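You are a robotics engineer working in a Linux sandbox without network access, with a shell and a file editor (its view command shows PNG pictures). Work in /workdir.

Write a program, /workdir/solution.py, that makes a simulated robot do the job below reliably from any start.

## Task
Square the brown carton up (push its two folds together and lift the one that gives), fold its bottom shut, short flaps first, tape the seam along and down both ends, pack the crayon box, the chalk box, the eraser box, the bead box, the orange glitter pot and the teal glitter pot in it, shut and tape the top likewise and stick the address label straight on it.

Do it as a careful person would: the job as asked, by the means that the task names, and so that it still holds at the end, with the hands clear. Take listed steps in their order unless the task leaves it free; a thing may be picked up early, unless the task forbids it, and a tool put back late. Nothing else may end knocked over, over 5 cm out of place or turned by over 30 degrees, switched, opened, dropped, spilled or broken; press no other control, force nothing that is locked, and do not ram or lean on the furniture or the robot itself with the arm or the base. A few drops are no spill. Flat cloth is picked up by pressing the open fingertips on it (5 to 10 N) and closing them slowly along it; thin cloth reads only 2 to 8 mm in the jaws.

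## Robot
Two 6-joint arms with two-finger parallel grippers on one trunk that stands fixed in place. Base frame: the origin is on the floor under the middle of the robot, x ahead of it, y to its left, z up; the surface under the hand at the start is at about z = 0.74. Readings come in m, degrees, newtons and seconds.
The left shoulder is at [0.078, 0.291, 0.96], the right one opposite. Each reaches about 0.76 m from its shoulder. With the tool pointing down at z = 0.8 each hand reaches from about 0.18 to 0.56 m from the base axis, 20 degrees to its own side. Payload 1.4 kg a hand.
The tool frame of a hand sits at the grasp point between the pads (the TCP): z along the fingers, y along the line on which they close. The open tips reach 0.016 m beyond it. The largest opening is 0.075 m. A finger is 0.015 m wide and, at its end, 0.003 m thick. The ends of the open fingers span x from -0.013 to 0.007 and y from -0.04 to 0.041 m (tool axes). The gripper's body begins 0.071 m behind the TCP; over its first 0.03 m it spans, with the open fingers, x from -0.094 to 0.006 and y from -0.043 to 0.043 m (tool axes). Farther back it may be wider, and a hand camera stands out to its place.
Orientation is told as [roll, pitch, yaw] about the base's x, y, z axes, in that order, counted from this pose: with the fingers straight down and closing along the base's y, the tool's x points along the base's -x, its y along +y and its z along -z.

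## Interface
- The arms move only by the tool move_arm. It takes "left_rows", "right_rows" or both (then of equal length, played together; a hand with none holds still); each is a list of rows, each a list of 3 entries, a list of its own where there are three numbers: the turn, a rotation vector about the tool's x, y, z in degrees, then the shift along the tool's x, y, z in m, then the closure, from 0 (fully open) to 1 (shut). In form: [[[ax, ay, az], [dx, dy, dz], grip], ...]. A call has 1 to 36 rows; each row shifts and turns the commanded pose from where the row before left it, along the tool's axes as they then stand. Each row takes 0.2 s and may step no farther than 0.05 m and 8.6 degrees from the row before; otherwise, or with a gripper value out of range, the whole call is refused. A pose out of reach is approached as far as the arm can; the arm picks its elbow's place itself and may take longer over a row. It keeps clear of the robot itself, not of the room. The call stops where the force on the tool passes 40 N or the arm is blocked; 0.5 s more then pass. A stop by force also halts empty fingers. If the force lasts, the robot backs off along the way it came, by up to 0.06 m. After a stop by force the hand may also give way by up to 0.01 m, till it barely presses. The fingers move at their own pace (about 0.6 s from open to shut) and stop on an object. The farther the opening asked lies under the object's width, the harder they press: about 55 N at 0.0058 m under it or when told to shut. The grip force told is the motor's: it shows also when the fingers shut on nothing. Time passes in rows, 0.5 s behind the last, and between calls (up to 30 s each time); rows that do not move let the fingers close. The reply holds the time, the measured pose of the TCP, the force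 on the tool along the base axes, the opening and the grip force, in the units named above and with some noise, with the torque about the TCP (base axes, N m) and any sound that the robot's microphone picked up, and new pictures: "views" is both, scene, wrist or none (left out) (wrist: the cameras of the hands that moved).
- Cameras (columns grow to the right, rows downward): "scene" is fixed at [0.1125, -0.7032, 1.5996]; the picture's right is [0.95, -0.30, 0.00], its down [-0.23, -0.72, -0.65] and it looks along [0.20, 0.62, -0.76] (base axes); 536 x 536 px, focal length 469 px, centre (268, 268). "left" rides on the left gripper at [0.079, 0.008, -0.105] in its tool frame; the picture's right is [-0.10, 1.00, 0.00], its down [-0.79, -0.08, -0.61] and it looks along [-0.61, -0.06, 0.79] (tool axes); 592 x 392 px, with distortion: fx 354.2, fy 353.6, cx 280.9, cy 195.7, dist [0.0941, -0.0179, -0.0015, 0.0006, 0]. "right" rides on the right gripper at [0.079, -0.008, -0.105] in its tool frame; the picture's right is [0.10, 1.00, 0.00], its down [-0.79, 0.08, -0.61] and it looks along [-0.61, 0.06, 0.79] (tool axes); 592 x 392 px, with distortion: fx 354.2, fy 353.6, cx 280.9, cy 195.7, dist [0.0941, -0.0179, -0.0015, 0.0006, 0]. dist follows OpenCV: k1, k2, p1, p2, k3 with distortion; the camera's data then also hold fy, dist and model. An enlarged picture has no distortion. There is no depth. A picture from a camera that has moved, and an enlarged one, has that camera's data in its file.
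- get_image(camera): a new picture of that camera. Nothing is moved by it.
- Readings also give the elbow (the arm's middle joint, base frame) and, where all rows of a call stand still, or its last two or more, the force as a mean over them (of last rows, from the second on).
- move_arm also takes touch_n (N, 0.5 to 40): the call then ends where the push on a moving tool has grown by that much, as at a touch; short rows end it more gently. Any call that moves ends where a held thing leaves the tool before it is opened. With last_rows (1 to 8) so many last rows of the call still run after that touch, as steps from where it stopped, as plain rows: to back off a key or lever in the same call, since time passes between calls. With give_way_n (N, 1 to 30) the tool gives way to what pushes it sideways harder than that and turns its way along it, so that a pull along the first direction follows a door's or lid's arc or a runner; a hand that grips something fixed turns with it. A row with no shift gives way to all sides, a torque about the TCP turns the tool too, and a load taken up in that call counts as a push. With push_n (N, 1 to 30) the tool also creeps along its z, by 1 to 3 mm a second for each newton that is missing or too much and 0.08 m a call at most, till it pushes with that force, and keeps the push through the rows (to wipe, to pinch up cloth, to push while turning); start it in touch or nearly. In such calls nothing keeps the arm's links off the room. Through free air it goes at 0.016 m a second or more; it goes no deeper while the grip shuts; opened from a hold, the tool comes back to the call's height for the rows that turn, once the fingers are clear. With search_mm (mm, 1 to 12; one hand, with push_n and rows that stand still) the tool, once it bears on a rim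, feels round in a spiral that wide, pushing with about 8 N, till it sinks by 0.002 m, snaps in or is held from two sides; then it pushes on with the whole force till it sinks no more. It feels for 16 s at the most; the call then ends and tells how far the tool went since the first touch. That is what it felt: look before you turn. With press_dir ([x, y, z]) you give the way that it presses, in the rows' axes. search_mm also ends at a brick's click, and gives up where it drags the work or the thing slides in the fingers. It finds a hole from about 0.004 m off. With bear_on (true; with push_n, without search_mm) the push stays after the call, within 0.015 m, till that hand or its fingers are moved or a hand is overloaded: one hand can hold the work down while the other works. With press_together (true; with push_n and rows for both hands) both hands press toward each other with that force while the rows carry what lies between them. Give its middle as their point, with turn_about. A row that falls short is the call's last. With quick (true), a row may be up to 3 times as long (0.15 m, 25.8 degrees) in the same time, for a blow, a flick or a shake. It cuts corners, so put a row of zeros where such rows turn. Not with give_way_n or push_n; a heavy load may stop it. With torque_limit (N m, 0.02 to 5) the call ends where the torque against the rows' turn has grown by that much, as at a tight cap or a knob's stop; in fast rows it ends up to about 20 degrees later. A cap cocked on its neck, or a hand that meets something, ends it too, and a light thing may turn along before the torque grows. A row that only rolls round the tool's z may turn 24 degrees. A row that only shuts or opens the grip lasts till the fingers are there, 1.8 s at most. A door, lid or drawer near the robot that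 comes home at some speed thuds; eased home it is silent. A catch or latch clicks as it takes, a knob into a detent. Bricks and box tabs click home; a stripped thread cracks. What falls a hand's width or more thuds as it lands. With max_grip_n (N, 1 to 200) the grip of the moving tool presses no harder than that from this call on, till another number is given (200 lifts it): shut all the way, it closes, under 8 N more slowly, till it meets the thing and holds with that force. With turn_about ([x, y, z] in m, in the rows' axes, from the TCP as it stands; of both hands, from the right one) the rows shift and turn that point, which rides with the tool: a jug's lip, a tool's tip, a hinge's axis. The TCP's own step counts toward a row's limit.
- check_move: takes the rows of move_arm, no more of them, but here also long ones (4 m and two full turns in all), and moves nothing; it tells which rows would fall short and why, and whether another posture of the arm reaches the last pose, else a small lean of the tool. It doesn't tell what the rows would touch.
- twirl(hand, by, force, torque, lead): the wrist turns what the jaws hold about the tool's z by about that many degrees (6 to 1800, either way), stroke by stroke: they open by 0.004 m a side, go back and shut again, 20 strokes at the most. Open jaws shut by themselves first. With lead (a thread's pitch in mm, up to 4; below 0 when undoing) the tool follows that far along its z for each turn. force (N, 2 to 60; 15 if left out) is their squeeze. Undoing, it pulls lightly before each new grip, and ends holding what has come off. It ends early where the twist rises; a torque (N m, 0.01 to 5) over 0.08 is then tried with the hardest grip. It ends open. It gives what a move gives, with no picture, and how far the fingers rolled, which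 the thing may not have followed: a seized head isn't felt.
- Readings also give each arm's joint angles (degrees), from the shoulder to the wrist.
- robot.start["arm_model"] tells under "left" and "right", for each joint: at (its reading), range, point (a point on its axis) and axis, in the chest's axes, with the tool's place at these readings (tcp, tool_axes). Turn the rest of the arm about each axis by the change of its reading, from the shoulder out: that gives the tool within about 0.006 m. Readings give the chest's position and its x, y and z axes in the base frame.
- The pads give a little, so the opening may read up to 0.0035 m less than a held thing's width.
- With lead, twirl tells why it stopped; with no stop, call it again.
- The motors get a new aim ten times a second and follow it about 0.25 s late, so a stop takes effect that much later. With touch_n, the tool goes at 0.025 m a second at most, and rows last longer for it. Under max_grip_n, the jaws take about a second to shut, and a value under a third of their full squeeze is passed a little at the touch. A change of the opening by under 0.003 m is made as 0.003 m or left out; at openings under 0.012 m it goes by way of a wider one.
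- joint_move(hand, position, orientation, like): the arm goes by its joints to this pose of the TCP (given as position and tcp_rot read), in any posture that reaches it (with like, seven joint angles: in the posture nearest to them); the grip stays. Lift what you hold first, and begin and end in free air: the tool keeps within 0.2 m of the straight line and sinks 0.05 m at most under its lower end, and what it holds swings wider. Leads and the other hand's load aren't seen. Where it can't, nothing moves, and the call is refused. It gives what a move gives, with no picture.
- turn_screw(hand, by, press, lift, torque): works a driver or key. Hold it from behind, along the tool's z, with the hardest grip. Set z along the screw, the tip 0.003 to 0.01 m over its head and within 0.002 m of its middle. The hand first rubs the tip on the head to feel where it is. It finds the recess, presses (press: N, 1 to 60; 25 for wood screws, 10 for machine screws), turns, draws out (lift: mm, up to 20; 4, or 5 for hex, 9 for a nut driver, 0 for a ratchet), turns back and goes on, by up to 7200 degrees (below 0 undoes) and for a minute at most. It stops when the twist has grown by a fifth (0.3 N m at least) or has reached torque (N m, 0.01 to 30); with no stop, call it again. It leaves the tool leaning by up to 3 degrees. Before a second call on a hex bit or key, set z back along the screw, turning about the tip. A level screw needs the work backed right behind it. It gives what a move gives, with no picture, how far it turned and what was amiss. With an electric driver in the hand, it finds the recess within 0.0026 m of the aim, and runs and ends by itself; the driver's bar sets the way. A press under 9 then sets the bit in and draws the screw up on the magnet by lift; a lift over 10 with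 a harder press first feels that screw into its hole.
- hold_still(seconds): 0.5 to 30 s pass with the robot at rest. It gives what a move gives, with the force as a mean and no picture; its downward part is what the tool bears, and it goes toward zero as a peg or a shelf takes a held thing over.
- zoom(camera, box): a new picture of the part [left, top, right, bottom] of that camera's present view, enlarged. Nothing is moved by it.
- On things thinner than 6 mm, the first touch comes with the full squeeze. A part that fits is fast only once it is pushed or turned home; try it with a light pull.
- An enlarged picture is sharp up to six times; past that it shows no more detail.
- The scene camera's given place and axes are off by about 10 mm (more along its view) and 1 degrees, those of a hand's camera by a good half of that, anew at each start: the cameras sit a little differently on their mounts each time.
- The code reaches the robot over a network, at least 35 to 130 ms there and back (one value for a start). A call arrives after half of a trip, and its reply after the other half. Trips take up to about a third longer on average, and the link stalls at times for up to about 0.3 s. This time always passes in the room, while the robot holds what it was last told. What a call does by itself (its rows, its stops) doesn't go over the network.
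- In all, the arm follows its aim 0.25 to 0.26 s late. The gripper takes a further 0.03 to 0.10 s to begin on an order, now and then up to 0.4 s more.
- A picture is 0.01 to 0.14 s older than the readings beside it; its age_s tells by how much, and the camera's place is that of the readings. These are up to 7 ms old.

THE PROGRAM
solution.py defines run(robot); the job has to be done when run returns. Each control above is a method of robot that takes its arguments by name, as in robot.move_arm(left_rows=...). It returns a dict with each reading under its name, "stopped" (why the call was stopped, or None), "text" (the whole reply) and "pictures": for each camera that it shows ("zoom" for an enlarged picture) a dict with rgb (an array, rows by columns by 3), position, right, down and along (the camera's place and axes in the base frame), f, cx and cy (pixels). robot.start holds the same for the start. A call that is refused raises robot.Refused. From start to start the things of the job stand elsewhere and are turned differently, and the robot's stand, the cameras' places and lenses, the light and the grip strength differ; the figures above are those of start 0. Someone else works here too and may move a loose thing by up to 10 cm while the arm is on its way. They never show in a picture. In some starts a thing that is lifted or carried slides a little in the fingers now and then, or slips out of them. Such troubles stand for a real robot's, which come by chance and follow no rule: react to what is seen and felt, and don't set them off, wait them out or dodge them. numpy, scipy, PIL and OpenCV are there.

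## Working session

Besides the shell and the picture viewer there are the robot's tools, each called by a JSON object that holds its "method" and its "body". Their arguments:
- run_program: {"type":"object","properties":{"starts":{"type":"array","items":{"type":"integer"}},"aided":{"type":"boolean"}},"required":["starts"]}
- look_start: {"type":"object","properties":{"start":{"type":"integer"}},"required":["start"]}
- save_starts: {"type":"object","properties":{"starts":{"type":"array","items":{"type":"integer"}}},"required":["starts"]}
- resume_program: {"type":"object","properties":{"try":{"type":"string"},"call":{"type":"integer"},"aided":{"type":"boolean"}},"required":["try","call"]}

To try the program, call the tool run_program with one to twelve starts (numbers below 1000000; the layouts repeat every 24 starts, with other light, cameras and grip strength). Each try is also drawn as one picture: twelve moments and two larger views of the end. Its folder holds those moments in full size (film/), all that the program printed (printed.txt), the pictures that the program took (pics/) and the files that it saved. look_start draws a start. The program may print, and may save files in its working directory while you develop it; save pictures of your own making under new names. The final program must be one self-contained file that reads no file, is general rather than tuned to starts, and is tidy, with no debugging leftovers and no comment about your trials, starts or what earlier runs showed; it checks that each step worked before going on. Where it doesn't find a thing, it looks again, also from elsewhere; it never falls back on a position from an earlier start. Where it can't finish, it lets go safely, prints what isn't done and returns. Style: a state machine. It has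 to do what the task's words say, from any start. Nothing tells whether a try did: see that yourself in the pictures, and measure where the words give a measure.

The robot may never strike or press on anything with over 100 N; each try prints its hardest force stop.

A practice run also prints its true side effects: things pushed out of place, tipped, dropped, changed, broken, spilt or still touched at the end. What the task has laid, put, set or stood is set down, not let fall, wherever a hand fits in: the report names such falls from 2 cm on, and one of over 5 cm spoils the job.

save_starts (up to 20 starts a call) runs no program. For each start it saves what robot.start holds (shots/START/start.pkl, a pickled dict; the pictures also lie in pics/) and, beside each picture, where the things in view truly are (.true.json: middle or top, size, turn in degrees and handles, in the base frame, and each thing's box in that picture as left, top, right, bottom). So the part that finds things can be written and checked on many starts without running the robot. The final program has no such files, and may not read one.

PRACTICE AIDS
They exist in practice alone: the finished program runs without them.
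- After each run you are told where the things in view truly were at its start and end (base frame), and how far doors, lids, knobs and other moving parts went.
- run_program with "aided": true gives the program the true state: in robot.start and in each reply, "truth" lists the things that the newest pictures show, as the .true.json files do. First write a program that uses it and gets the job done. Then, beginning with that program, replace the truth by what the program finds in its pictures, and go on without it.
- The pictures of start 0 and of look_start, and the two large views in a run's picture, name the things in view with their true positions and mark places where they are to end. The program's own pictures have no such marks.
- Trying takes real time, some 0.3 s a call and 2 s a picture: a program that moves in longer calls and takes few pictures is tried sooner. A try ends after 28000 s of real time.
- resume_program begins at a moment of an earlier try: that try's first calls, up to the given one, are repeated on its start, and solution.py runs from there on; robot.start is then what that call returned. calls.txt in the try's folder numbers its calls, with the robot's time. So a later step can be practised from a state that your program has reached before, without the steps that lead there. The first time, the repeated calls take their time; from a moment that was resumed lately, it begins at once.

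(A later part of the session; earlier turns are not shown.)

```bash
cd /workdir && cat > dev/reach8.py <<'E'
import sys; sys.path.insert(0,'/workdir/dev')
from off import *
exec(open('/workdir/dev/gunlib.py').read())
b=fake_body(); r=b.right; r.width=.022
A=np.array([pointing(t,ti,ro) for t in range(-130,1,10) for ti in (15,30,45,60,70,80) for ro in range(-180,180,30)])
def pair(q,qr):
    m,rad=b.left.balls(q[None],0); n,rn=r.balls(qr[None]); d=np.linalg.norm(m[0][:,None]-n[0],axis=-1)-rad[:,None]-rn; return np.unravel_index(d.argmin(),d.shape)
for al,gx in ((10,-.055),(-15,-.045)):
 H=gun_grip(1,al,gx).inverse(); holding(r,H); print(al)
 for top in (.91,.837):
  for x,y in ((.48,-.006),(.48,-.06),(.48,-.12),(.53,-.06)):
    row=[]
    for yaw in (-30,-43,-57,-70):
        B=level(x,y,top,yaw+180); box=block(B,(-.11,-.079,-.17),(.11,.079,0))
        W=[gun_on(B,px,pz,th)@H.inverse() for px,pz,th in ((-.122,-.05,-20),(-.04,.012,15),(.04,.012,25),(.11,.012,40),(.122,-.045,50),(.122,-.045,35))]
        e=b.ease('right',stack(W),[TABLE_TOP],width=.022); qs=r.angles(stack(W))
        best=(-99,)
        for px in (-.08,-.02,.04):
            P=tip_at(B@vec(px,-.06,.002),A); ok=room_in_joints(b.left.angles(P))>4; P=Pose(P.p[ok],P.R[ok])
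            if not ok.any(): continue
            el=np.array([b.ease('left',P,[TABLE_TOP],touched=[box],partner=q,width=0) for q in qs[1:]]); k=el.min(0).argmax()
            best=max(best,(el[:,k].min(),px,-P.R[k][2,2],pair(b.left.angles(Pose(P.p[k],P.R[k])),qs[1+el[:,k].argmin()])))
        row.append('R%3d@%d L%3d x%5.2f t%2d %2d/%2d'%(e.min(),e.argmin(),best[0],best[1],np.degrees(np.arccos(best[2])),*best[3]) if len(best)>1 else 'none')
    print(top,x,y,' | '.join(row))
E
python3 dev/reach8.py
```

```text
10
0.91 0.48 -0.006 R 19@0 L 15 x-0.08 t69 18/41 | R 29@0 L  3 x 0.04 t69 18/41 | R 29@4 L-27 x 0.04 t79  3/46 | R 19@4 L-57 x 0.04 t79  1/ 8
0.91 0.48 -0.06 R 14@0 L 15 x-0.08 t79 18/41 | R 23@0 L 10 x-0.02 t79 18/41 | R 31@4 L -7 x 0.04 t79  4/46 | R 21@4 L-41 x 0.04 t79  4/46
0.91 0.48 -0.12 R  8@0 L 15 x-0.08 t79 18/41 | R 17@0 L 10 x-0.02 t79 18/41 | R 27@0 L  3 x 0.04 t79 18/41 | R 24@4 L-31 x 0.04 t69  4/46
0.91 0.53 -0.06 R-28@0 L 14 x-0.08 t79 18/41 | R 24@0 L  5 x-0.02 t79  6/44 | R 35@0 L-15 x 0.04 t69  2/34 | R 26@4 L-50 x 0.04 t69  2/ 8
0.837 0.48 -0.006 R 13@4 L 15 x-0.08 t69 18/41 | R 19@4 L  4 x 0.04 t69  9/41 | R 27@4 L-12 x 0.04 t69  1/35 | R 19@4 L-51 x 0.04 t59  5/45
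0.837 0.48 -0.06 R 13@4 L 15 x-0.08 t79 18/41 | R 19@4 L 10 x-0.02 t69  2/46 | R 26@4 L -4 x 0.04 t69  2/46 | R 21@4 L-42 x 0.04 t79  4/46
0.837 0.48 -0.12 R  8@0 L 15 x-0.08 t79 18/41 | R 17@0 L 12 x-0.08 t69 19/41 | R 25@4 L  3 x 0.04 t69 18/41 | R 24@4 L-25 x 0.04 t79  4/46
0.837 0.53 -0.06 R-14@0 L 14 x-0.08 t79 18/41 | R 24@0 L  6 x-0.02 t79  2/46 | R 35@0 L-12 x 0.04 t79  3/46 | R 26@4 L-45 x 0.04 t79  4/46
-15
0.91 0.48 -0.006 R  1@4 L 15 x-0.08 t69 18/41 | R  8@4 L  3 x 0.04 t69 18/41 | R  7@0 L-22 x 0.04 t69  3/46 | R  2@0 L-38 x-0.02 t44 40/44
0.91 0.48 -0.06 R -2@4 L 15 x-0.08 t79 18/41 | R  3@4 L 10 x-0.02 t79 18/41 | R  6@0 L -7 x 0.04 t79  4/46 | R  1@0 L-34 x 0.04 t59  3/46
0.91 0.48 -0.12 R -6@4 L 15 x-0.08 t79 18/41 | R -1@4 L 10 x-0.02 t79 18/41 | R  4@4 L  3 x 0.04 t79 18/41 | R  1@0 L-29 x 0.04 t59  3/46
0.91 0.53 -0.06 R  0@4 L 14 x-0.08 t79 18/41 | R  5@4 L  5 x-0.02 t79  6/44 | R 13@5 L-15 x 0.04 t69  3/46 | R  7@0 L-41 x 0.04 t79  4/46
0.837 0.48 -0.006 R-17@4 L 15 x-0.08 t69 18/41 | R -7@5 L  4 x 0.04 t69  9/41 | R -9@4 L-11 x 0.04 t69  3/46 | R-14@0 L-23 x-0.02 t59  2/26
0.837 0.48 -0.06 R-27@4 L 15 x-0.08 t79 18/41 | R-15@4 L 10 x-0.02 t69  2/46 | R-12@4 L -4 x 0.04 t69  2/46 | R-15@0 L-31 x 0.04 t44  4/46
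0.837 0.48 -0.12 R-41@4 L 15 x-0.08 t79 18/41 | R-26@4 L 12 x-0.08 t69 19/41 | R-13@5 L  3 x 0.04 t69 18/41 | R-15@0 L-25 x 0.04 t79  4/46
0.837 0.53 -0.06 R-22@4 L 14 x-0.08 t79 18/41 | R-11@4 L  6 x-0.02 t79  2/46 | R -1@5 L-12 x 0.04 t79  3/46 | R -6@0 L-43 x-0.02 t44 40/44
```

```bash
cd /workdir
python3 - <<'E'
s=open('dev/x44.py').read()
a=s.index("        inspect('behind'"); b=s.index("        way=[(0,R,22")
s=s[:a]+s[b:]
a=s.index("        qs=r.angles"); b=s.index("        roll(*way[:4])")
s=s[:a]+"        body.park('left')\n"+s[b:]
s=s.replace("(E+R,-.015,56,-3,0),(E+R,-.03,58,-3,0),(E+R,-.048,58,-3,0)","(E+R,-.015,56,0,0),(E+R,-.03,58,0,0),(E+R,-.048,58,0,0)").replace("roll((E+R,-.048,lam,-3,0))","roll((E+R,-.048,lam,0,0))")
s=s.replace("body.move(left=[FREE,body.left.aimed.shifted(.05*Z)],speed=.08); body.travel('right',Pose(vec(.35,-.3,.95),r.aimed.R)); body.park('left')","body.travel('right',level(.37,-.255,.85,-66)@H.inverse())")
s=s.replace("snap(t,(B@vec(-.0,0,0)) if p is None else p,.17)","snap(t,(B@vec(.02,0,0)) if p is None else p,.17); tube_truth(job.C.pose@Pose(np.zeros(3),rot(X,-90)),92)")
open('dev/x44.py','w').write(s)
E
cat dev/fold.py dev/gunlib.py dev/x44.py > tmp/e.py; dev/b.sh tmp/e.py runs/066_start14/ck_0262_away.pkl
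```

```text
resume: runs/066_start14/ck_0262_away.pkl
```

{"method": "resume_program", "body": {"try": "066_start14", "call": 262, "aided": true}}

```text
start 14: the program ran to its end; ended at 480 s after 24 calls; force stops 0; side effects: mailing gun is still touched; picture: runs/068_start14/film.png
truly, at the start (base frame, m): brown carton middle [0.458, 0.111, 0.742], turned -97.0 degrees; crayon box middle [0.397, 0.357, 0.75], turned -139.0 degrees; brown carton inside top [0.419, 0.116, 0.818], turned -97.0 degrees; chalk box middle [0.515, 0.395, 0.752], turned -133.0 degrees; eraser box middle [0.652, 0.281, 0.754], turned -88.0 degrees; bead box middle [0.668, 0.488, 0.755], turned 157.0 degrees; orange glitter pot middle [0.612, 0.379, 0.761], turned -89.0 degrees; teal glitter pot middle [0.458, 0.507, 0.761], turned 27.0 degrees; address label middle [0.58, -0.406, 0.815], turned -89.0 degrees; brown carton back bottom flap middle [0.357, -0.027, 0.751], turned to 0.0 degrees (shut 90.0, open 0.0); brown carton back wall middle [0.44, -0.037, 0.751], turned to 178.0 degrees (shut 90.0, open 0.0); brown carton front bottom flap middle [0.375, 0.122, 0.742], turned to 0.0 degrees (shut 90.0, open 0.0); brown carton left bottom flap middle [0.383, 0.151, 0.748], turned to 0.0 degrees (shut 90.0, open 0.0); brown carton left wall middle [0.462, 0.141, 0.748], turned to 2.0 degrees (shut 90.0, open 0.0); brown carton back top flap middle [0.523, -0.048, 0.751], turned to 0.0 degrees (shut 90.0, open 0.0); brown carton front top flap middle [0.542, 0.101, 0.742], turned to 0.0 degrees (shut 90.0, open 0.0)
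truly, at the end (base frame, m): brown carton middle [0.429, -0.067, 0.861], turned -59.0 degrees; crayon box middle [0.397, 0.357, 0.75], turned -139.0 degrees; brown carton inside top [0.494, -0.028, 0.901], turned -59.0 degrees; chalk box middle [0.515, 0.395, 0.752], turned -133.0 degrees; eraser box middle [0.652, 0.281, 0.754], turned -88.0 degrees; bead box middle [0.668, 0.488, 0.755], turned 157.0 degrees; orange glitter pot middle [0.612, 0.379, 0.761], turned -89.0 degrees; teal glitter pot middle [0.458, 0.507, 0.761], turned 27.0 degrees; address label middle [0.58, -0.406, 0.815], turned -89.0 degrees; red tape gun middle [0.366, -0.256, 0.88], turned -66.0 degrees; brown carton left wall middle [0.437, 0.067, 0.861], turned to 92.4 degrees (shut 90.0, open 0.0); brown carton left bottom flap middle [0.459, 0.035, 0.903], turned to 90.0 degrees (shut 90.0, open 0.0); brown carton left top flap middle [0.437, 0.067, 0.782], turned to -1.3 degrees (shut 90.0, open 0.0); brown carton front bottom flap middle [0.461, -0.048, 0.907], turned to 90.3 degrees (shut 90.0, open 0.0); brown carton back bottom flap middle [0.524, -0.002, 0.907], turned to 90.2 degrees (shut 90.0, open 0.0); brown carton front top flap middle [0.429, -0.067, 0.778], turned to 1.2 degrees (shut 90.0, open 0.0)
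truly, parts that move: brown carton back bottom flap turns from 90 (shut) to 0 (open) degrees: 0 at the start, 0 to 90.2 on the way, 90.2 at the end; brown carton back wall turns from 90 (shut) to 0 (open) degrees: 178 at the start, 87.6 to 178 on the way, 87.6 at the end; brown carton front bottom flap turns from 90 (shut) to 0 (open) degrees: 0 at the start, 0 to 90.3 on the way, 90.3 at the end; brown carton left bottom flap turns from 90 (shut) to 0 (open) degrees: 0 at the start, 0 to 90 on the way, 90 at the end; brown carton left wall turns from 90 (shut) to 0 (open) degrees: 2 at the start, 2 to 92.4 on the way, 92.4 at the end; brown carton back top flap turns from 90 (shut) to 0 (open) degrees: 0 at the start, 0 to 0.4 on the way, 0.4 at the end; brown carton front top flap turns from 90 (shut) to 0 (open) degrees: 0 at the start, 0 to 1.2 on the way, 1.2 at the end; brown carton left top flap turns from 90 (shut) to 0 (open) degrees: -1.3 at the start, -1.3 to -1.3 on the way, -1.3 at the end
```

```bash
cd /workdir && dev/l.sh 3 0.8
```

```text
/workdir/runs/068_start14
  #264 t448 move_arm !!  heard: rip
  #264 (0,12,22) (2,0,14) lam 22 side -1 more [-0.5 -2.3 -0. ] felt (0,0,-3)
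  #265 t450 move_arm !!  heard: rip
  #265 (40,12,28) (41,-3,14) lam 28 side -1 more [-0.5 -2.  -0. ] felt (0,1,-2)
  #266 t452 move_arm !!  heard: rip
  #266 (80,12,35) (78,-1,14) lam 35 side -1 more [-0.3 -1.2 -0. ] felt (1,2,-2)
  #267 t454 move_arm !!  heard: rip
  #267 (104,12,42) (101,2,15) lam 42 side -0 more [-0.2 -0.9 -0. ] felt (1,1,-2)
#267 t454 edge (101,2,15) lam 42 side -0 r (386,181,1087) e(-2,-4,3) r(0,0,0) f(-2,0,-2) w22
   #268 edge  Kb:90 Fb:90 Lb:90 tube (478,-5,861) yaw -57 th 92
  #269 (120,8,48) (123,4,6) lam 48 side 0 more [-0.6 -1.1  0.2] felt (0,1,2)
  #270 (122,-5,53) (123,3,-7) lam 53 side 1 more [-0.7 -1.2  0.8] felt (0,0,3)
  #271 (120,-15,56) (122,2,-9) lam 56 side -0 more [-1.  -1.6  0.7] felt (0,0,2)
  #272 (120,-30,58) (120,-1,-17) lam 58 side -1 more [-1.  -1.4  0.1] felt (0,1,1)
  #273 (120,-48,58) (119,0,-36) lam 59 side -0 more [-1.  -1.6 -0.5] felt (0,0,0)
#273 t460 down (119,0,-36) lam 59 side -0 r (355,232,1000) e(-1,-1,11) r(0,0,0) f(0,0,0) w22
   #274 down  Kb:90 Fb:90 Lb:90 tube (483,-11,861) yaw -58 th 92
== down #274 t460 wall 27
  #275 (120,-48,50) (117,-4,-52) lam 51 side 0 more [-0.4 -0.6 -0.4] felt (-1,-1,-2)
  #276 (120,-48,42) (119,-2,-52) lam 43 side 0 more [-0.3 -0.4 -0.8] felt (-1,-1,-3)
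  #277 (120,-48,35) (117,2,-57) lam 36 side 1 more [-0.1 -0.1 -0.6] felt (0,-1,-2)
  #278 (120,-48,28) (120,1,-55) lam 29 side 0 more [-0.2 -0.1 -0.9] felt (0,-1,-3)
  #279 (120,-48,20) (118,3,-57) lam 21 side 1 more [-0.3 -0.4 -1.1] felt (0,-1,-3)
#279 t466 cut (118,3,-57) lam 21 side 1 r (416,142,1043) e(0,1,-10) r(-1,0,0) f(1,1,-3) w22
   #280 cut  Kb:90 Fb:90 Lb:90 tube (493,-25,861) yaw -59 th 92
#281 t470 off (170,1,26) lam 20 side 0 r (388,181,1126) e(0,-2,-4) r(0,0,0) f(-2,-1,1) w22
   #282 off  Kb:90 Fb:90 Lb:90 tube (493,-25,861) yaw -59 th 92
  #283 t476 move_arm !!  heard: snap
#283 t476 end (-275,303,-28) lam 90 side 57 r (326,-214,855) e(-2,-1,3) r(0,0,0) f(2,-2,-2) w22
   #284 end  Kb:90 Fb:90 Lb:90 Rb:90 tube (493,-25,861) yaw -59 th 92
inspect 39.23342623770625 0.9994349045554095
== taped #286 t480 wall 56
end #286 t480 wall 56
```

View /workdir/tmp/m.png

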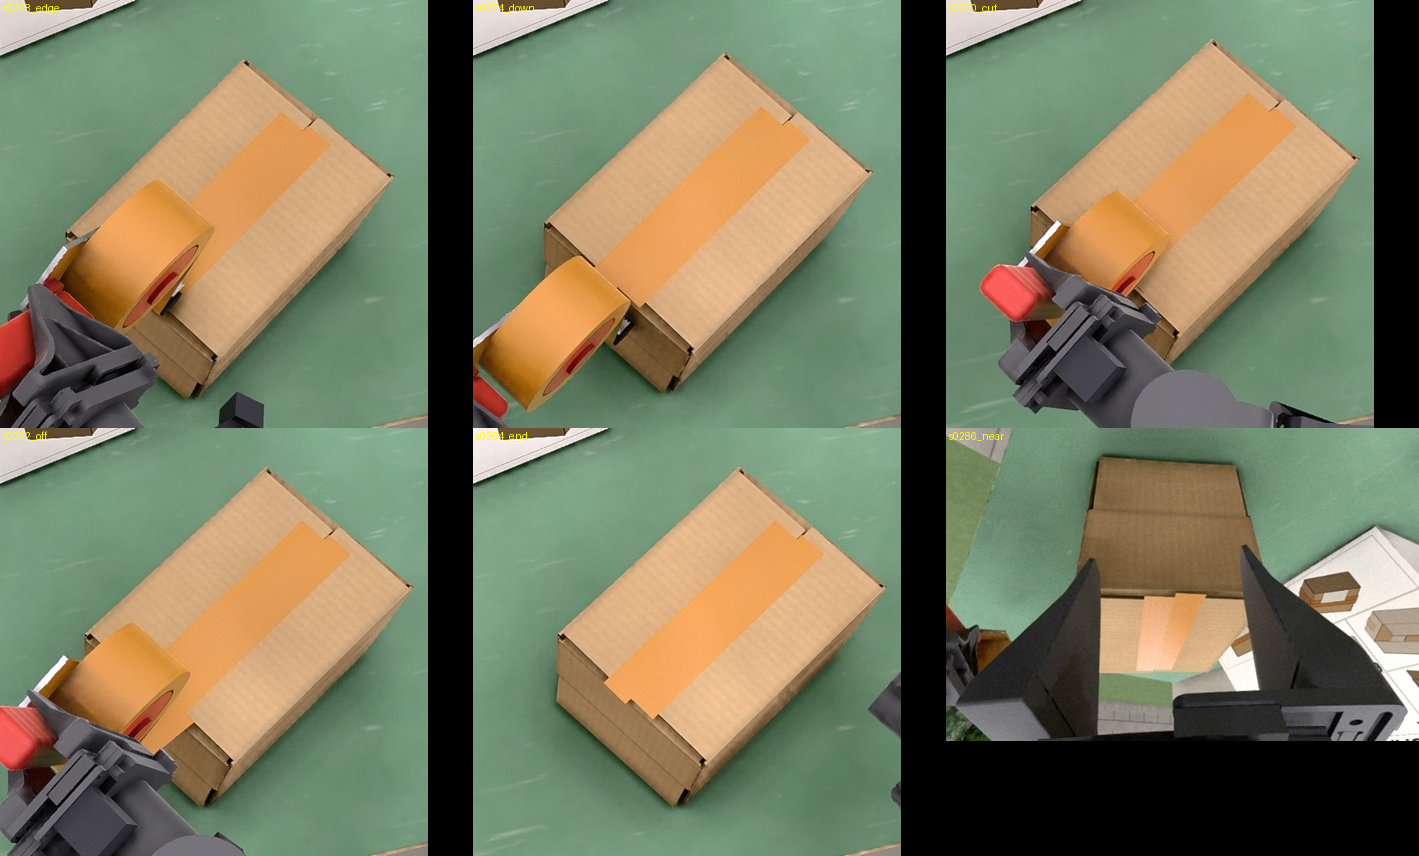

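```bash
cd /workdir
cat > dev/reach9.py <<'E'
import sys; sys.path.insert(0,'/workdir/dev')
from off import *
import lib
lines=[]
def log(*a): lines.append(' '.join(str(x) for x in a))
exec(open('/workdir/dev/fold.py').read())
import re
b=fake_body()
def mn(l): return min(int(v) for v in re.findall(r'-?\d+',l.split('(')[-1]))
for lower in (OPEN,SHUT):
  for x,y,yaw in ((.48,-.02,-55),(.48,-.06,-45),(.48,-.06,-38),(.45,-.06,-45),(.45,-.06,-38),(.45,-.1,-45),(.48,-.1,-48),(.45,-.02,-38)):
    lines.clear(); C=standing(x,y,yaw,lower=lower)
    for h,a in b.arms.items(): a.q=a.aim=a.angles(PARK[h])
    keys=pinch_keys(0,0,25,50)+[Key(28,28,.045,.045,True),clear_of(28)]
    best_hold(b,'right',FAR,keys,[C],holds(-.04,.04))
    best_stance(b,C,NEAR,near_keys(0,115),[C.flap(s) for s in (2,3)],b.left.q)
    C=C._replace(upper=(60,20,0,0)); keys,W,lift,L=plan_first_long(b,C)
    half=C.folded([LEFT],68); shut=C.folded([LEFT],90); ql=b.left.angles(stack(L)); up=[C.flap(RIGHT)]
    st=[(C.on_flap(LEFT,68,.05,.06)+.03*Z,up+[half.flap(LEFT)],[]),(C.on_flap(LEFT,68,.05,.06),up,[half.flap(LEFT)]),(C.on_flap(LEFT,68,.05,.06),up,[half.flap(LEFT)]),(C.on_flap(LEFT,90,.045,.06),up,[shut.flap(LEFT)])]
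    R,room=b.orient('right',st,ql[[5,5,7,7]]); b.right.q=b.right.angles(R[-1]); plan_second_long(b,C._replace(upper=(90,90,0,90)))
    print(lower[0],x,y,yaw,'far %d near %d foot %d left %s fork %s pin %d right %d span %s'%(mn(lines[0]),mn(lines[1]),mn(lines[2]),lines[3].split('(')[-1],lines[4].split()[-1][:4],room,mn(lines[5]),lines[6].split('(')[-1]),flush=True)
E
time python3 dev/reach9.py
```

```text
0.0 0.48 -0.02 -55 far 16 near 18 foot 16 left 46,34,34,28,20,8,0,15) fork [5.1 pin 25 right 16 span 9,16,8,15,22)
0.0 0.48 -0.06 -45 far 16 near 21 foot 15 left 62,29,28,25,20,8,0,15) fork [6.8 pin 15 right 2 span -8,-19,-15,-6,2)
0.0 0.48 -0.06 -38 far 14 near 18 foot 14 left 58,28,25,25,20,8,0,15) fork [10. pin 17 right -2 span -13,-17,-18,-10,-1)
0.0 0.45 -0.06 -45 far 19 near 18 foot 17 left 56,30,30,26,20,8,0,15) fork [6.3 pin 15 right 4 span -8,-19,-15,-6,2)
0.0 0.45 -0.06 -38 far 16 near 20 foot 15 left 53,29,27,25,20,8,0,15) fork [7.7 pin 19 right 1 span -13,-17,-18,-10,-1)
0.0 0.45 -0.1 -45 far 19 near 17 foot 18 left 60,29,28,25,20,8,0,15) fork [6.8 pin 19 right 19 span 11,13,11,15,22)
0.0 0.48 -0.1 -48 far 17 near 18 foot 17 left 66,29,28,25,20,8,0,15) fork [6.8 pin 16 right 18 span -2,-8,-9,2,9)
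0.0 0.45 -0.02 -38 far 16 near 20 foot 14 left 49,29,28,25,20,8,0,15) fork [6.8 pin 15 right 22 span -3,5,-5,2,9)
90.0 0.48 -0.02 -55 far 20 near 23 foot 16 left 51,30,31,24,18,2,0,0) fork [3.0 pin 15 right 16 span 13,17,15,22,30)
90.0 0.48 -0.06 -45 far 20 near 21 foot 15 left 56,33,33,28,20,8,0,-4) fork [5.2 pin 16 right 18 span 7,9,12,17,17)
90.0 0.48 -0.06 -38 far 19 near 18 foot 16 left 56,30,28,19,18,2,0,-1) fork [5.9 pin 14 right 17 span 5,2,13,14,15)
90.0 0.45 -0.06 -45 far 20 near 23 foot 16 left 63,29,17,9,4,-2,-6,-7) fork [2.2 pin 14 right 20 span 5,23,16,12,14)
90.0 0.45 -0.06 -38 far 20 near 17 foot 17 left 60,24,13,6,4,-2,-6,-2) fork [3.9 pin 14 right 15 span 5,2,13,14,15)
90.0 0.45 -0.1 -45 far 20 near 23 foot 16 left 68,19,11,8,4,-2,-6,-3) fork [3.5 pin 18 right 16 span -2,-7,-1,10,17)
90.0 0.48 -0.1 -48 far 20 near 19 foot 15 left 62,33,33,28,20,8,0,1) fork [5.2 pin 21 right 5 span -11,-6,-14,-8,1)
90.0 0.45 -0.02 -38 far 20 near 21 foot 18 left 55,24,13,6,4,-2,-6,-2) fork [3.9 pin 19 right -1 span -13,-17,-18,-10,-1)
real	0m51.257s
user	0m48.180s
sys	0m3.837s
```

```bash
cd /workdir
python3 - <<'E'
import sys; sys.path.insert(0,'/workdir/dev')
from off import *
EDGE={0:.18,1:.25,2:.20,3:.26,4:.33,5:.31,6:.30,7:.29,8:.27,9:.26,10:.27,11:.34,12:.24,13:.20,14:.30,15:.31,16:.22,17:.38,18:.31,19:.19,20:.30,21:.30,22:.2,23:.21}
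W=330; S=330; tiles=[]
def rect(im,c,yaw,l,w,col,th=1):
    P=level(c[0],c[1],0,yaw)@(vec((1,1,0),(1,-1,0),(-1,-1,0),(-1,1,0))*vec(l/2,w/2,0)); cv2.polylines(im,[px(P)],True,col,th)
def px(P): P=np.atleast_2d(P); return np.int32(np.c_[W/2-P[:,1]*290,250-(P[:,0]-.1)*290])
for n in range(24):
    im=np.full((250,W,3),255,np.uint8); st=pickle.load(open('shots/%d/start.pkl'%n,'rb')); cam=Camera(st['pictures']['scene'])
    yy,xx=np.mgrid[:250,:W]; pts=np.stack([(250-yy)/290+.1,(W/2-xx)/290,0*xx+.745],-1); uv=cam.project(pts.reshape(-1,3)).reshape(250,W,2).astype(np.float32)
    im=np.ascontiguousarray(cv2.remap(np.uint8(cam.rgb),uv[...,0],uv[...,1],cv2.INTER_LINEAR)[...,::-1])
    rect(im,(.48,-.06),-42,.217,.157,(0,0,255))
    cv2.putText(im,str(n),(4,16),0,.6,(0,255,255),2); tiles.append(im)
cv2.imwrite('tmp/m.png',np.vstack([np.hstack(tiles[k:k+4]) for k in range(0,24,4)]))
E
```

```text
(no output)
```

View /workdir/tmp/m.png

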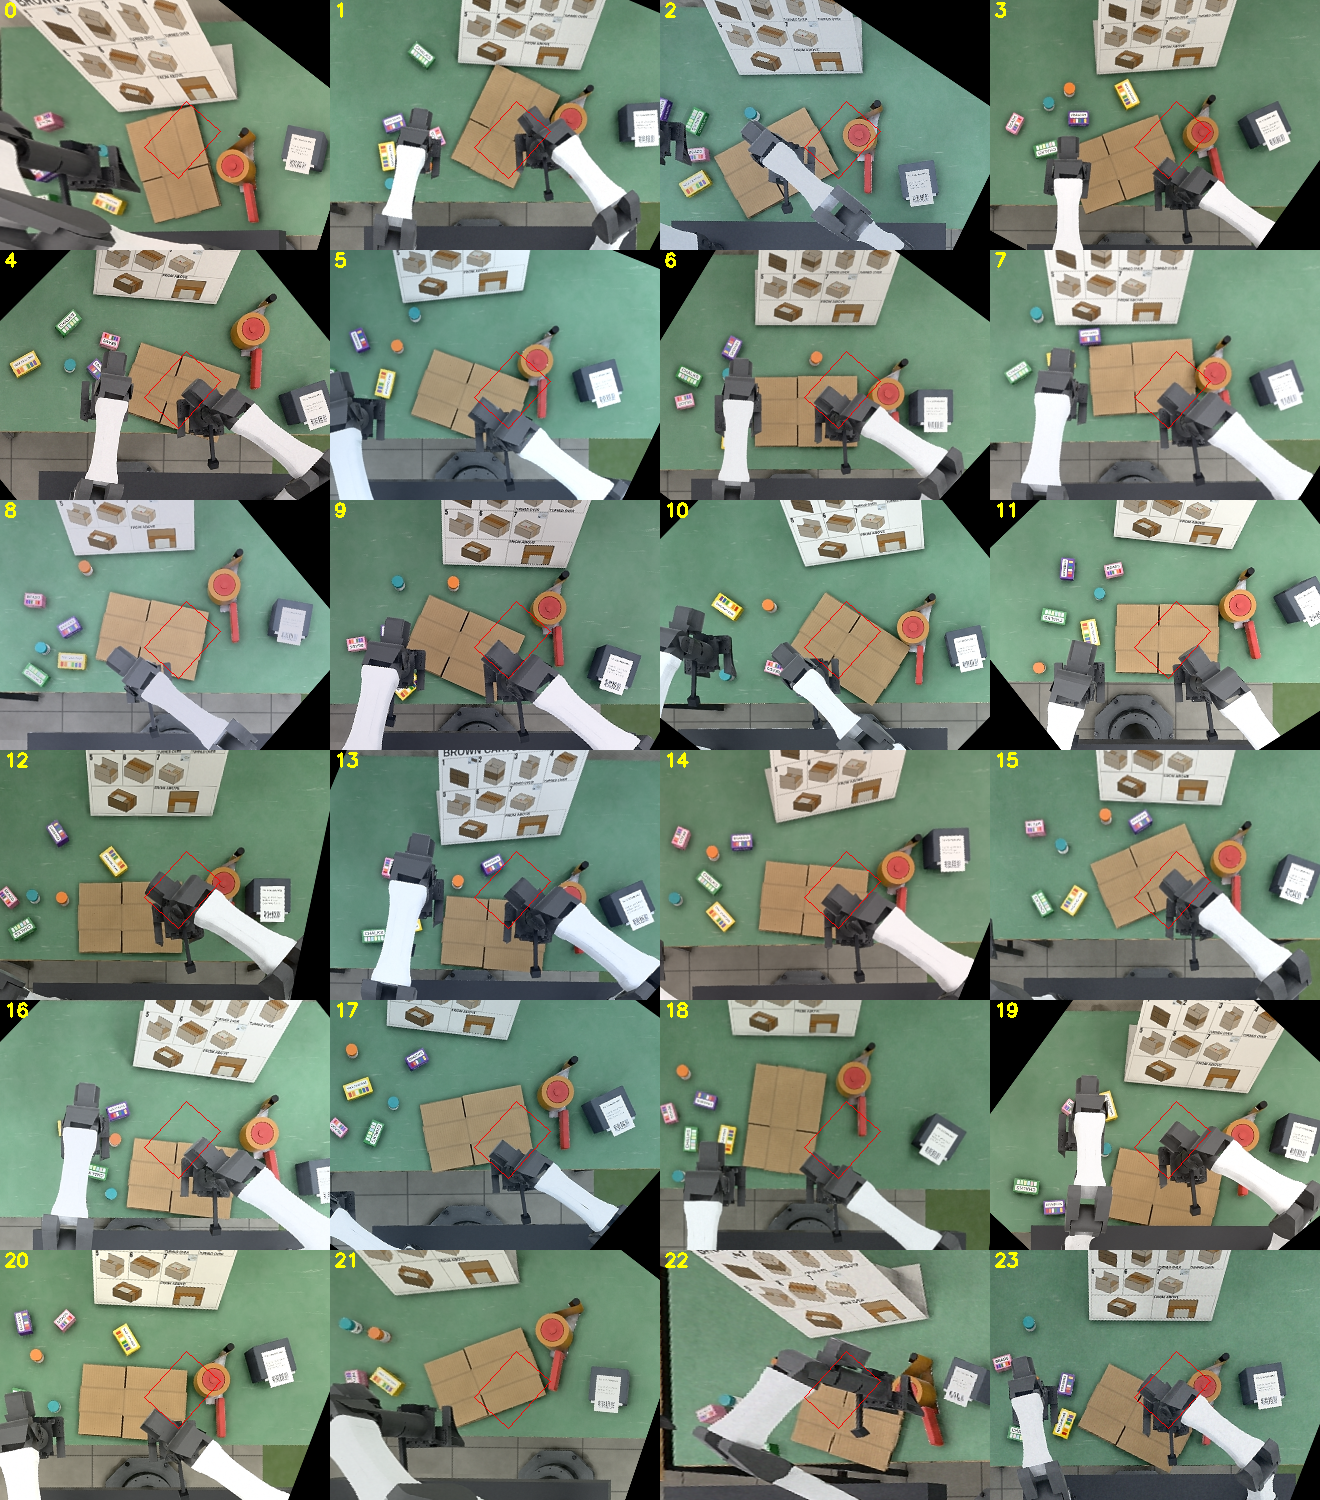

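```bash
cd /workdir
cat dev/sq2.py dev/e28b.py; cat src/e_flat.py | sed -n 1,95p; python3 - <<'E'
import sys; sys.path.insert(0,'/workdir/dev')
from off import *
for n in range(24):
    T=truth(n); c=T.get('brown carton'); 
    if c: P=level(*c['centre'],c['yaw']); print(n,ints(1000*(P@vec(.0768,0,0))[:2]),c['yaw'],end=' | ')
E
```

```text
LONG, SHORT = .2135, .1535
def square(job, body, snapit=True):
    F=job.flat; U=F.R[:,0]
    def finger(u,z,lean): return tip_at(F@vec(u,0,z),F.R@rot(Z,90)@rot(X,lean)@DOWN)
    def gap(): return norm(body.left.tip-body.right.tip)
    body.travel('left',finger(-.2,.12,-8),1); body.travel('right',finger(.2,.12,30),1)
    body.move(finger(-.192,.015,-8),finger(.197,.015,30)); body.settle('left','right')
    body.move([finger(-.192,.002,-8),finger(-.184,.003,-8)],[finger(.197,.002,30),finger(.183,.002,30)],speed=.04)
    body.move([18*U,18*U,18*U],[-18*U,finger(.178,.04,30),finger(.172,.06,30)],speed=.035); arms('gap %.3f'%gap())
    A=lambda th: -.184+.065*min(th-15,75)/75
    def C(th): return finger(A(th)+.004+LONG+.153*cos(th)+.002*sin(th),.002+.153*sin(th),np.interp(th,[0,90,135],[30,40,35]))
    steps=[(35,10),(45,6),(60,4),(75,3),(90,2),(105,2)]
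    body.move([(finger(A(th),.004,-8-37*(th-15)/90),f*U) for th,f in steps],[(C(th),-f*U-3*Z*(th>70)) for th,f in steps],speed=.07); arms('105')
    a=A(90)
    body.move([(finger(a-.03,.02,-45),0*U),finger(a-.07,.07,-30),finger(a-.10,.15,-15)],-3.5*Z)
    body.move(right=[C(th) for th in (115,125,134)],speed=.08); arms('135',['right']); snap('135',F.p+.08*Z,.33)
    E=C(134); body.move(right=[(E.shifted(.01*U+.03*Z),0*U),E.shifted(.06*U+.075*Z),E.shifted(.16*U+.09*Z)],speed=.1)
    return F@level(a+.004+LONG/2,0,.0787,0)
def pinch(K,bend,skew,side,u=0):
    d=cos(bend)*Y-sin(bend)*Z
    return K@Pose(-.048*d+u*X,axes(cos(skew)*d+sin(skew)*X,y=side*np.cross(X,d)))
def lift_path(K,E,bend,lean,ks):
    out=[]
    for k in ks:
        tilt=np.interp(k,[0,.7,1],[0,85,90]); yaw=wrap(heading(E.R[:,0])-K.yaw)*np.interp(k,[0,.3,.9],[0,0,1])
        p=K.p+np.interp(k,[0,.15,.9],[0,0,1])*(E.p-K.p); p[2]=np.interp(k,[0,.15,.35,.5,.7,.9,1],[K.p[2],.95,.985,.985,.955,.93,E.p[2]])
        out.append((Pose(p,rot(Z,yaw)@K.R@rot(X,-tilt)),np.interp(k,[0,.3,1],[bend,10,lean])))
    return out
def plan_pinch(body,hand,T,th,E,u=0):
    K=T@Pose(vec(.0768*cos(th),-.0465,.0768*sin(th)),np.eye(3)); EK=E@Pose(vec(.0768*cos(th),.0768*sin(th),.1678),rot(X,-90))
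    opts=[(b,sk,sd,ln) for b in (15,25,35,45) for sk in range(-45,46,15) for sd in (1,-1) for ln in (-15,0,15)]
    ks=[0,.15,.35,.5,.7,.9,1]
    e=body.easiest(hand,[[pinch(K,b,sk,sd,u).shifted(-.06*K.R[:,1])]+[pinch(Q,bb,sk,sd,u) for Q,bb in lift_path(K,EK,b,ln,ks)] for b,sk,sd,ln in opts])
    score=np.minimum(e,10)*3-np.array([.5*b-.2*ln for b,sk,sd,ln in opts]); k=score.argmax()
    return K,EK,opts[k],e[k]
def experiment(job, body, state):
    T=job.T; c=T.p
    snap('lying',c,.33); T,th,_=tube_truth(T)
    body.obstacles['tube']=block(T,(-.13,-.125,-.08),(.15,.125,.08))
    E=level(.40,0,TABLE,-20)
    K,EK,(b,sk,sd,ln),e=plan_pinch(body,'left',T,th,E,.02); log(b,sk,sd,ln,e)
    P=pinch(K,b,sk,sd,.02); V=K.R[:,1]
    body.travel('left',P.shifted(-.06*V+.06*Z),0); body.move(left=P.shifted(-.06*V-.008*Z)); body.settle('left')
    body.move(left=[P.shifted(-.005*Z),P,1,1,1,1],speed=.06); arms('shut')
    body.obstacles.pop('tube')
    body.move(left=[pinch(Q,bb,sk,sd,.02) for Q,bb in lift_path(K,EK,b,ln,[.15,.25,.35,.42,.5,.6,.7,.8,.9,1])],speed=.1,spin=30); body.settle('left'); arms('stood',['left']); snap('stood',c,.33); T,th,_=tube_truth(Pose(E.p+.12*Z,E.R@rot(X,-90)),th)
    job.T=T; job.th=th; checkpoint('stood')
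    S=stand_frame(T); c=S.p+.14*Z
    S=S.shifted(S.R@vec(.0768*cos(th),.0768*(sin(th)-1),0))
    body.obstacles['tube']=block(S,(-.165,-.08,0),(.11,.08,.245))
    ang=[0,15,30,45,60,75,90,105,120,135,150,165]; H=hinge(S,90,'L')
    way=plan_fold(body,'right',H,ang,.055,-.025,[flap_block(hinge(S,90,k),0,.105) for k in 'FK'])
    body.travel('right',way[0].shifted(-.07*H.R[:,0]),1); body.settle('right')
    for ks in ([0],[1,2],[3,4],[5,6],[7,8],[9,10,11]):
        body.move(right=[way[k] for k in ks],speed=.06); arms(ang[ks[-1]]); snap(ang[ks[-1]],c,.25); tube_truth(T,th)
    job.S=S; checkpoint('over')
    body.move(right=[way[k] for k in (10,9,8,7,6,5,4,3)]+[way[3].shifted(.05*Z-.03*H.R[:,0])],speed=.08)
    snap('off',c,.25); tube_truth(T,th); checkpoint('off')

# ---------------------------------------------------------------- the flat carton and the calibration

# The flat carton's frame: x from the fold that stays to the fold that gives, y toward its top flaps.
LOW, HIGH = .007, .0123
FLAT_RIM = strokes([segment for s in (1, -1) for segment in (
    ((-.172, s * .1173, LOW), (-.04, s * .1173, HIGH), (0, s, 0), 10),
    ((-.02, s * .1213, HIGH), (.172, s * .1213, HIGH), (0, s, 0), 12),
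    ((-.1763, s * .052, LOW), (-.1763, s * .11, LOW), (-1, 0, 0), 5),
    ((.1763, s * .054, HIGH), (.1763, s * .114, HIGH), (1, 0, 0), 5),
    ((s * .1795, -.036, (LOW, HIGH)[s > 0]), (s * .1795, .036, (LOW, HIGH)[s > 0]), (s, 0, 0), 5))])
FLAT_SLITS = strokes([((x, s * .054, HIGH), (x, s * .11, HIGH), (out, 0, 0), 5)
                      for s in (1, -1) for x, out in ((-.0327, 1), (-.0276, -1))])


def board_on_table(inner, near_inner, near_outer, outer):
    drop = near_inner[..., 0] - near_outer[..., 0]
    return np.where(is_board(inner) & is_table(outer) & (drop > 5), drop, 0)


def board_at_slit(inner, near_inner, near_outer, outer):
    drop = near_inner[..., 0] - near_outer[..., 0]
    return np.where(is_board(inner) & (near_outer[..., 0] < .75 * inner[..., 0]) & (drop > 12), drop, 0)


def flat_edges(camera, flat, reach, slits=True):
    parts = []
    for (points, along, outward), judge in [(FLAT_RIM, board_on_table), (FLAT_SLITS, board_at_slit)][:1 + slits]:
        found, pixels, normals = find_edges(camera, flat @ points, along @ flat.R.T, outward @ flat.R.T,
                                            reach, judge)
        parts.append((points[found], pixels[found], normals[found]))
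    return Edges(*(np.vstack(column) for column in zip(*parts)))


def aligned_on_flat(camera, flat, first_reach=45):
    """The flat carton's edges in a picture whose camera may be off by several degrees."""
    def moved(x):
        return camera.placed(Pose(camera.pose.p + x[:3] * .01, from_rotvec(x[3:] * 4) @ camera.pose.R))

    x = np.zeros(6)
    for reach in (first_reach, first_reach / 2, 12, 6, 3, 3):
        edges = flat_edges(moved(x), flat, reach, slits=reach < 7)
        if len(edges.points) < 20:
            return None
        x = least_squares(lambda x: np.r_[edge_misfit(moved(x), edges, flat), x * reach / 12], x,
                          loss="soft_l1", f_scale=max(reach / 8, .4)).x
    return edges if np.median(np.abs(edge_misfit(moved(x), edges, flat))) < .7 else None


def spot_flat(camera):
    """Roughly where the flat carton lies in a picture, or None."""
    step = .005
    points = grid((.05, -.55), (.95, .65), step, TABLE + HIGH)
    pixels = camera.project(points)
    colours = camera.sample(pixels, camera.smooth(1.0))
    evidence = (is_board(colours).astype(np.float32) - is_table(colours)) * camera.shows(pixels)
    offsets = grid((-.25, -.25), (.2501, .2501), step, 0)
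    scores = []
    for yaw in range(0, 180, 3):
        beyond = (np.abs(offsets @ rot(Z, yaw))[..., :2] - vec(.178, .119)).max(-1)
        shape = np.where(beyond < 0, 1, np.where(beyond < .02, -.6, 0)).astype(np.float32)
        scores.append(cv2.filter2D(evidence, -1, shape / (beyond < 0).sum(), borderType=cv2.BORDER_CONSTANT))
    turn, row, column = np.unravel_index(np.argmax(scores), np.shape(scores))
    if np.max(scores) < .6:
        return None
    return level(*points[row, column, :2], TABLE, 3.0 * turn)


def facing_of_flat(camera, flat):
    """The flat carton's frame, turned round if its slits lie toward the other end; None if unseen."""
    counts = []
    both = [flat, flat @ level(0, 0, 0, 180)]
    for frame in both:
        edges = aligned_on_flat(camera, frame, 24)
        counts.append(0 if edges is None else int((np.abs(edges.points[:, 0] + .03) < .004).sum()))
    return both[int(np.argmax(counts))] if max(counts) >= min(counts) + 3 else None


def flat_from_edges(cameras, flat):
    """The flat carton's frame as calibrated cameras see it, or None if they don't agree on it."""
    x = np.zeros(3)

    def moved(x):
        return flat @ level(x[0], x[1], 0, x[2] * 300)

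    for reach in (25, 12, 5, 3):
        edges = [flat_edges(camera, moved(x), reach, slits=reach < 7) for camera in cameras]
        if sum(len(e.points) for e in edges) < 25:
            return None
        fit = least_squares(lambda x: np.concatenate([edge_misfit(camera, e, moved(x))
                                                      for camera, e in zip(cameras, edges)] + [x * 20]),
                            x, loss="soft_l1", f_scale=max(reach / 8, .5))
        x = fit.x
    return moved(x) if np.median(np.abs(fit.fun)) < 1.5 else None

1 (509,-32) -26.0 | 2 (370,145) -61.0 | 3 (442,113) -70.0 | 4 (437,-42) -108.0 | 5 (437,78) -110.0 | 6 (400,43) -90.0 | 7 (518,34) -87.0 | 10 (436,-100) -124.0 | 11 (502,-51) -91.0 | 12 (397,127) -90.0 | 13 (326,-2) -94.0 | 14 (449,35) -97.0 | 15 (515,26) -68.0 | 16 (337,-59) -96.0 | 17 (490,73) -80.0 | 18 (540,139) -8.0 | 19 (283,-15) -102.0 | 20 (444,106) -94.0 | 21 (496,4) -69.0 | 22 (386,-50) -109.0 | 23 (361,50) -117.0 | 
```

```bash
cd /workdir && cat src/c_cam.py; sed -n 95,171p src/e_flat.py
```

```text
# ---------------------------------------------------------------- pictures

TABLE_GREEN = vec(115, 150, 122)


class Camera:
    """A picture with the pose and the lens of the camera that took it."""

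    def __init__(self, picture):
        self.rgb = np.asarray(picture["rgb"], np.float32)
        turn = np.column_stack([picture["right"], picture["down"], picture["along"]])
        self.pose = Pose(np.array(picture["position"], float), Rotation.from_matrix(turn).as_matrix())
        self.f = vec(picture["f"], picture.get("fy", picture["f"]))
        self.c = vec(picture["cx"], picture["cy"]) - 0.5
        self.dist = np.array(picture.get("dist", np.zeros(5)), float)

    def placed(self, pose):
        other = object.__new__(Camera)
        other.__dict__.update(self.__dict__, pose=pose)
        return other

    def bend(self, n):
        k1, k2, p1, p2, k3 = self.dist
        x, y = n[..., 0], n[..., 1]
        r2 = np.minimum(x * x + y * y, 2.0)
        k = 1 + r2 * (k1 + r2 * (k2 + r2 * k3))
        return np.stack([x * k + 2 * p1 * x * y + p2 * (r2 + 2 * x * x),
                         y * k + p1 * (r2 + 2 * y * y) + 2 * p2 * x * y], -1)

    def project(self, points):
        local = self.pose.local(points)
        return self.bend(local[..., :2] / np.maximum(local[..., 2:], 1e-3)) * self.f + self.c

    def rays(self, pixels):
        goal = (np.asarray(pixels, float) - self.c) / self.f
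        n = goal.copy()
        for _ in range(6):
            n += goal - self.bend(n)
        return np.concatenate([n, np.ones_like(n[..., :1])], -1) @ self.pose.R.T

    def at_height(self, pixels, z):
        d = self.rays(pixels)
        return self.pose.p + d * ((z - self.pose.p[2]) / d[..., 2:])

    def shows(self, pixels, border=2):
        rows, columns = self.rgb.shape[:2]
        u, v = pixels[..., 0], pixels[..., 1]
        return (u > border) & (u < columns - 1 - border) & (v > border) & (v < rows - 1 - border)

    def sample(self, pixels, image=None):
        image = np.asarray(self.rgb if image is None else image, np.float32)
        grid = np.clip(pixels, -1e4, 1e4).astype(np.float32)
        flat = grid.ndim == 2
        grid = grid[None] if flat else grid
        values = cv2.remap(image, grid[..., 0], grid[..., 1], cv2.INTER_LINEAR,
                           borderMode=cv2.BORDER_REPLICATE)
        return values[0] if flat else values

    def smooth(self, sigma=0.7):
        return cv2.GaussianBlur(self.rgb, (0, 0), sigma)


def hsv(rgb):
    """Hue in degrees, saturation from 0 to 1 and value from 0 to 255."""
    pixels = np.asarray(rgb, np.float32)
    converted = cv2.cvtColor(pixels.reshape(1, -1, 3), cv2.COLOR_RGB2HSV).reshape(pixels.shape)
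    return converted[..., 0], converted[..., 1], converted[..., 2]


def coloured(rgb, hues, saturations, values=(0, 999)):
    h, s, v = hsv(rgb)
    return (((h - hues[0]) % 360 <= hues[1] - hues[0]) & (s >= saturations[0]) & (s <= saturations[1])
            & (v >= values[0]) & (v <= values[1]))


def is_table(rgb):
    return coloured(rgb, (100, 170), (.11, .45), (35, 999))


def is_board(rgb):
    return coloured(rgb, (20, 46), (.25, .56), (110, 999))


def colour_gains(rgb):
    """The gains that give the table its usual green, or None where too little of it shows."""
    table = coloured(rgb, (98, 178), (.13, .4), (70, 999))
    return TABLE_GREEN / np.median(rgb[table], 0) if table.mean() > .08 else None


def grid(low, high, step, z):
    """Points on a level plane: rows run along x, columns along y."""
    x, y = np.meshgrid(np.arange(low[0], high[0], step), np.arange(low[1], high[1], step), indexing="ij")
    return np.stack([x, y, np.full_like(x, z)], -1)


Edges = namedtuple("Edges", "points pixels normals")


def find_edges(camera, points, along, outward, reach, judge):
    """Where a model's edge points really lie in a picture, sought across the edge.

    `judge(inner, near_inner, near_outer, outer)` gets the colours on both sides of each place and
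    rates it. Returns which points were found, their pixels and the edges' normals in the picture.
    """
    pixels = camera.project(points)
    tangents = camera.project(points + along * 1e-3) - pixels
    normals = tangents[:, ::-1] * vec(-1, 1) / (np.linalg.norm(tangents, axis=1, keepdims=True) + 1e-9)
    normals *= np.sign(((camera.project(points + outward * 1e-3) - pixels) * normals).sum(1))[:, None]
    offsets = np.arange(-reach - 4, reach + 4.01, 0.5)
    spots = pixels[:, None] + offsets[None, :, None] * normals[:, None]
    colours = camera.sample(spots, camera.smooth())
    rating = judge(colours[:, :-16], colours[:, 7:-9], colours[:, 9:-7], colours[:, 16:])
    rating = np.where(camera.shows(spots[:, 8:-8], 5), rating, 0)
    rows = np.arange(len(points))
    best = rating.argmax(1)
    found = (rating[rows, best] > 0) & (best > 0) & (best < rating.shape[1] - 1)
    best = np.clip(best, 1, rating.shape[1] - 2)
    a, b, c = (rating[rows, best + k] for k in (-1, 0, 1))
    between = np.clip(.5 * (a - c) / np.minimum(a - 2 * b + c, -1e-6), -.5, .5)
    return found, pixels + (offsets[8:-8][best] + .5 * between)[:, None] * normals, normals


def edge_misfit(camera, edges, frame=BASE):
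    return ((camera.project(frame @ edges.points) - edges.pixels) * edges.normals).sum(1)


def strokes(segments):
    """Points, directions and outward directions along segments (start, end, outward, count)."""
    points = np.vstack([np.linspace(a, b, n) for a, b, _, n in segments])
    along = np.vstack([[unit(np.subtract(b, a))] * n for a, b, _, n in segments])
    return points, along, np.vstack([[out] * n for _, _, out, n in segments]).astype(float)



def calibration_poses(body, hand, flat, count):
    """Reachable poses, as unlike each other as may be, from which the camera sees the carton."""
    arm, random = body.arms[hand], body.random
    obstacles = body.outlines
    poses = []
    for _ in range(3000):
        R = (rot(Z, random.uniform(-150, 150)) @ rot(Y, random.uniform(-80, 30)) @ rot(X, random.uniform(-35, 35))
             @ DOWN @ rot(Z, random.uniform(-180, 180)))
        pose = body.viewpoint(hand, flat @ vec(0, 0, HIGH), random.uniform(.28, .44), R)
        if (R @ arm.mount.R)[2, 2] < -.65 and arm.room(pose) > 10 and pose.p[0] > .24 and len(poses) < 150:
            if body.clearance(hand, arm.angles(pose), obstacles, body.other(hand).q)[0] > .04:
                poses.append(pose)
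    q = np.array([arm.angles(pose) for pose in poses]) * vec(1.5, 1, 1, 1, 1, .6)
    chosen = [0]
    while len(chosen) < min(count, len(poses)):
        chosen.append(int(np.linalg.norm(q[:, None] - q[chosen], axis=-1).min(1).argmax()))
    order, at = [], arm.aim * vec(1.5, 1, 1, 1, 1, .6)
    while chosen:
        order.append(min(chosen, key=lambda k: norm(q[k] - at)))
        chosen.remove(order[-1])
        at = q[order[-1]]
    return [poses[k] for k in order]


def fingertips(cameras):
    """The pixels of both open fingertips, from what stays dark in all pictures of a hand's camera."""
    brightest = cv2.GaussianBlur(np.percentile([c.rgb.max(-1) for c in cameras], 80, axis=0), (0, 0), .6)
    fine = cv2.resize(brightest, None, fx=4, fy=4, interpolation=cv2.INTER_LINEAR) < 115
    labels, _ = ndimage.label(fine)
    rows, columns = np.nonzero(np.isin(labels, labels[-20][fine[-20]]))
    tips = []
    for side in (columns < 4 * cameras[0].c[0], columns > 4 * cameras[0].c[0]):
        if not side.any():
            return None
        top = side & (rows < rows[side].min() + 12)
        tips.append((columns[top].mean(), rows[side].min()))
    return (np.array(tips) + .5) / 4 - .5


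Sighting = namedtuple("Sighting", "q camera edges")


def calibrate(body, flat, sightings, scene):
    """Fit the errors of both arms and of the scene camera, and the carton's place, to all edges seen.

    Returns the carton's frame and the usual misfit in pixels."""
    def unpack(x):
        errors = {hand: USUAL_ERRORS + ERROR_SPREAD * x[22 * k:22 * k + 22] for k, hand in enumerate(HANDS)}
        return errors, BASE.turned(from_rotvec(x[47:50]), body.scene.pose.p).shifted(.01 * x[44:47]), \
            flat @ level(.05 * x[50], .05 * x[51], 0, 10 * x[52])

    tips = {hand: fingertips([s.camera for s in seen]) for hand, seen in sightings.items()}

    def misfits(x):
        errors, scene_error, frame = unpack(x)
        parts = [.5 * edge_misfit(s.camera.placed(scene_error @ s.camera.pose), s.edges, frame) for s in scene]
        for hand, seen in sightings.items():
            mount, e = body.arms[hand].mount, errors[hand]
            eye = Pose(mount.p + e[16:19], from_rotvec(e[19:22]) @ mount.R)
            p, R, _ = true_chain(hand, np.array([s.q for s in seen]), e)
            parts += [edge_misfit(s.camera.placed(Pose(p[k], R[k]) @ eye), s.edges, frame) for k, s in enumerate(seen)]
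            if tips[hand] is not None:
                corners = vec((.005, -.0389, .016), (.005, .0389, .016))
                parts.append(np.tile((seen[0].camera.placed(eye).project(corners) - tips[hand]).ravel(), 8))
        return parts

    x = np.zeros(53)
    for scale in (8.0, 1.0):
        x = least_squares(lambda x: np.concatenate([np.arcsinh(m / scale) * scale / 2.5 for m in misfits(x)] + [x]),
                          x, max_nfev=20).x
    errors, body.scene_error, frame = unpack(x)
    for hand in HANDS:
        body.arms[hand].errors = errors[hand]
    return frame, [float(np.median(np.abs(m))) for m in misfits(x)]
```

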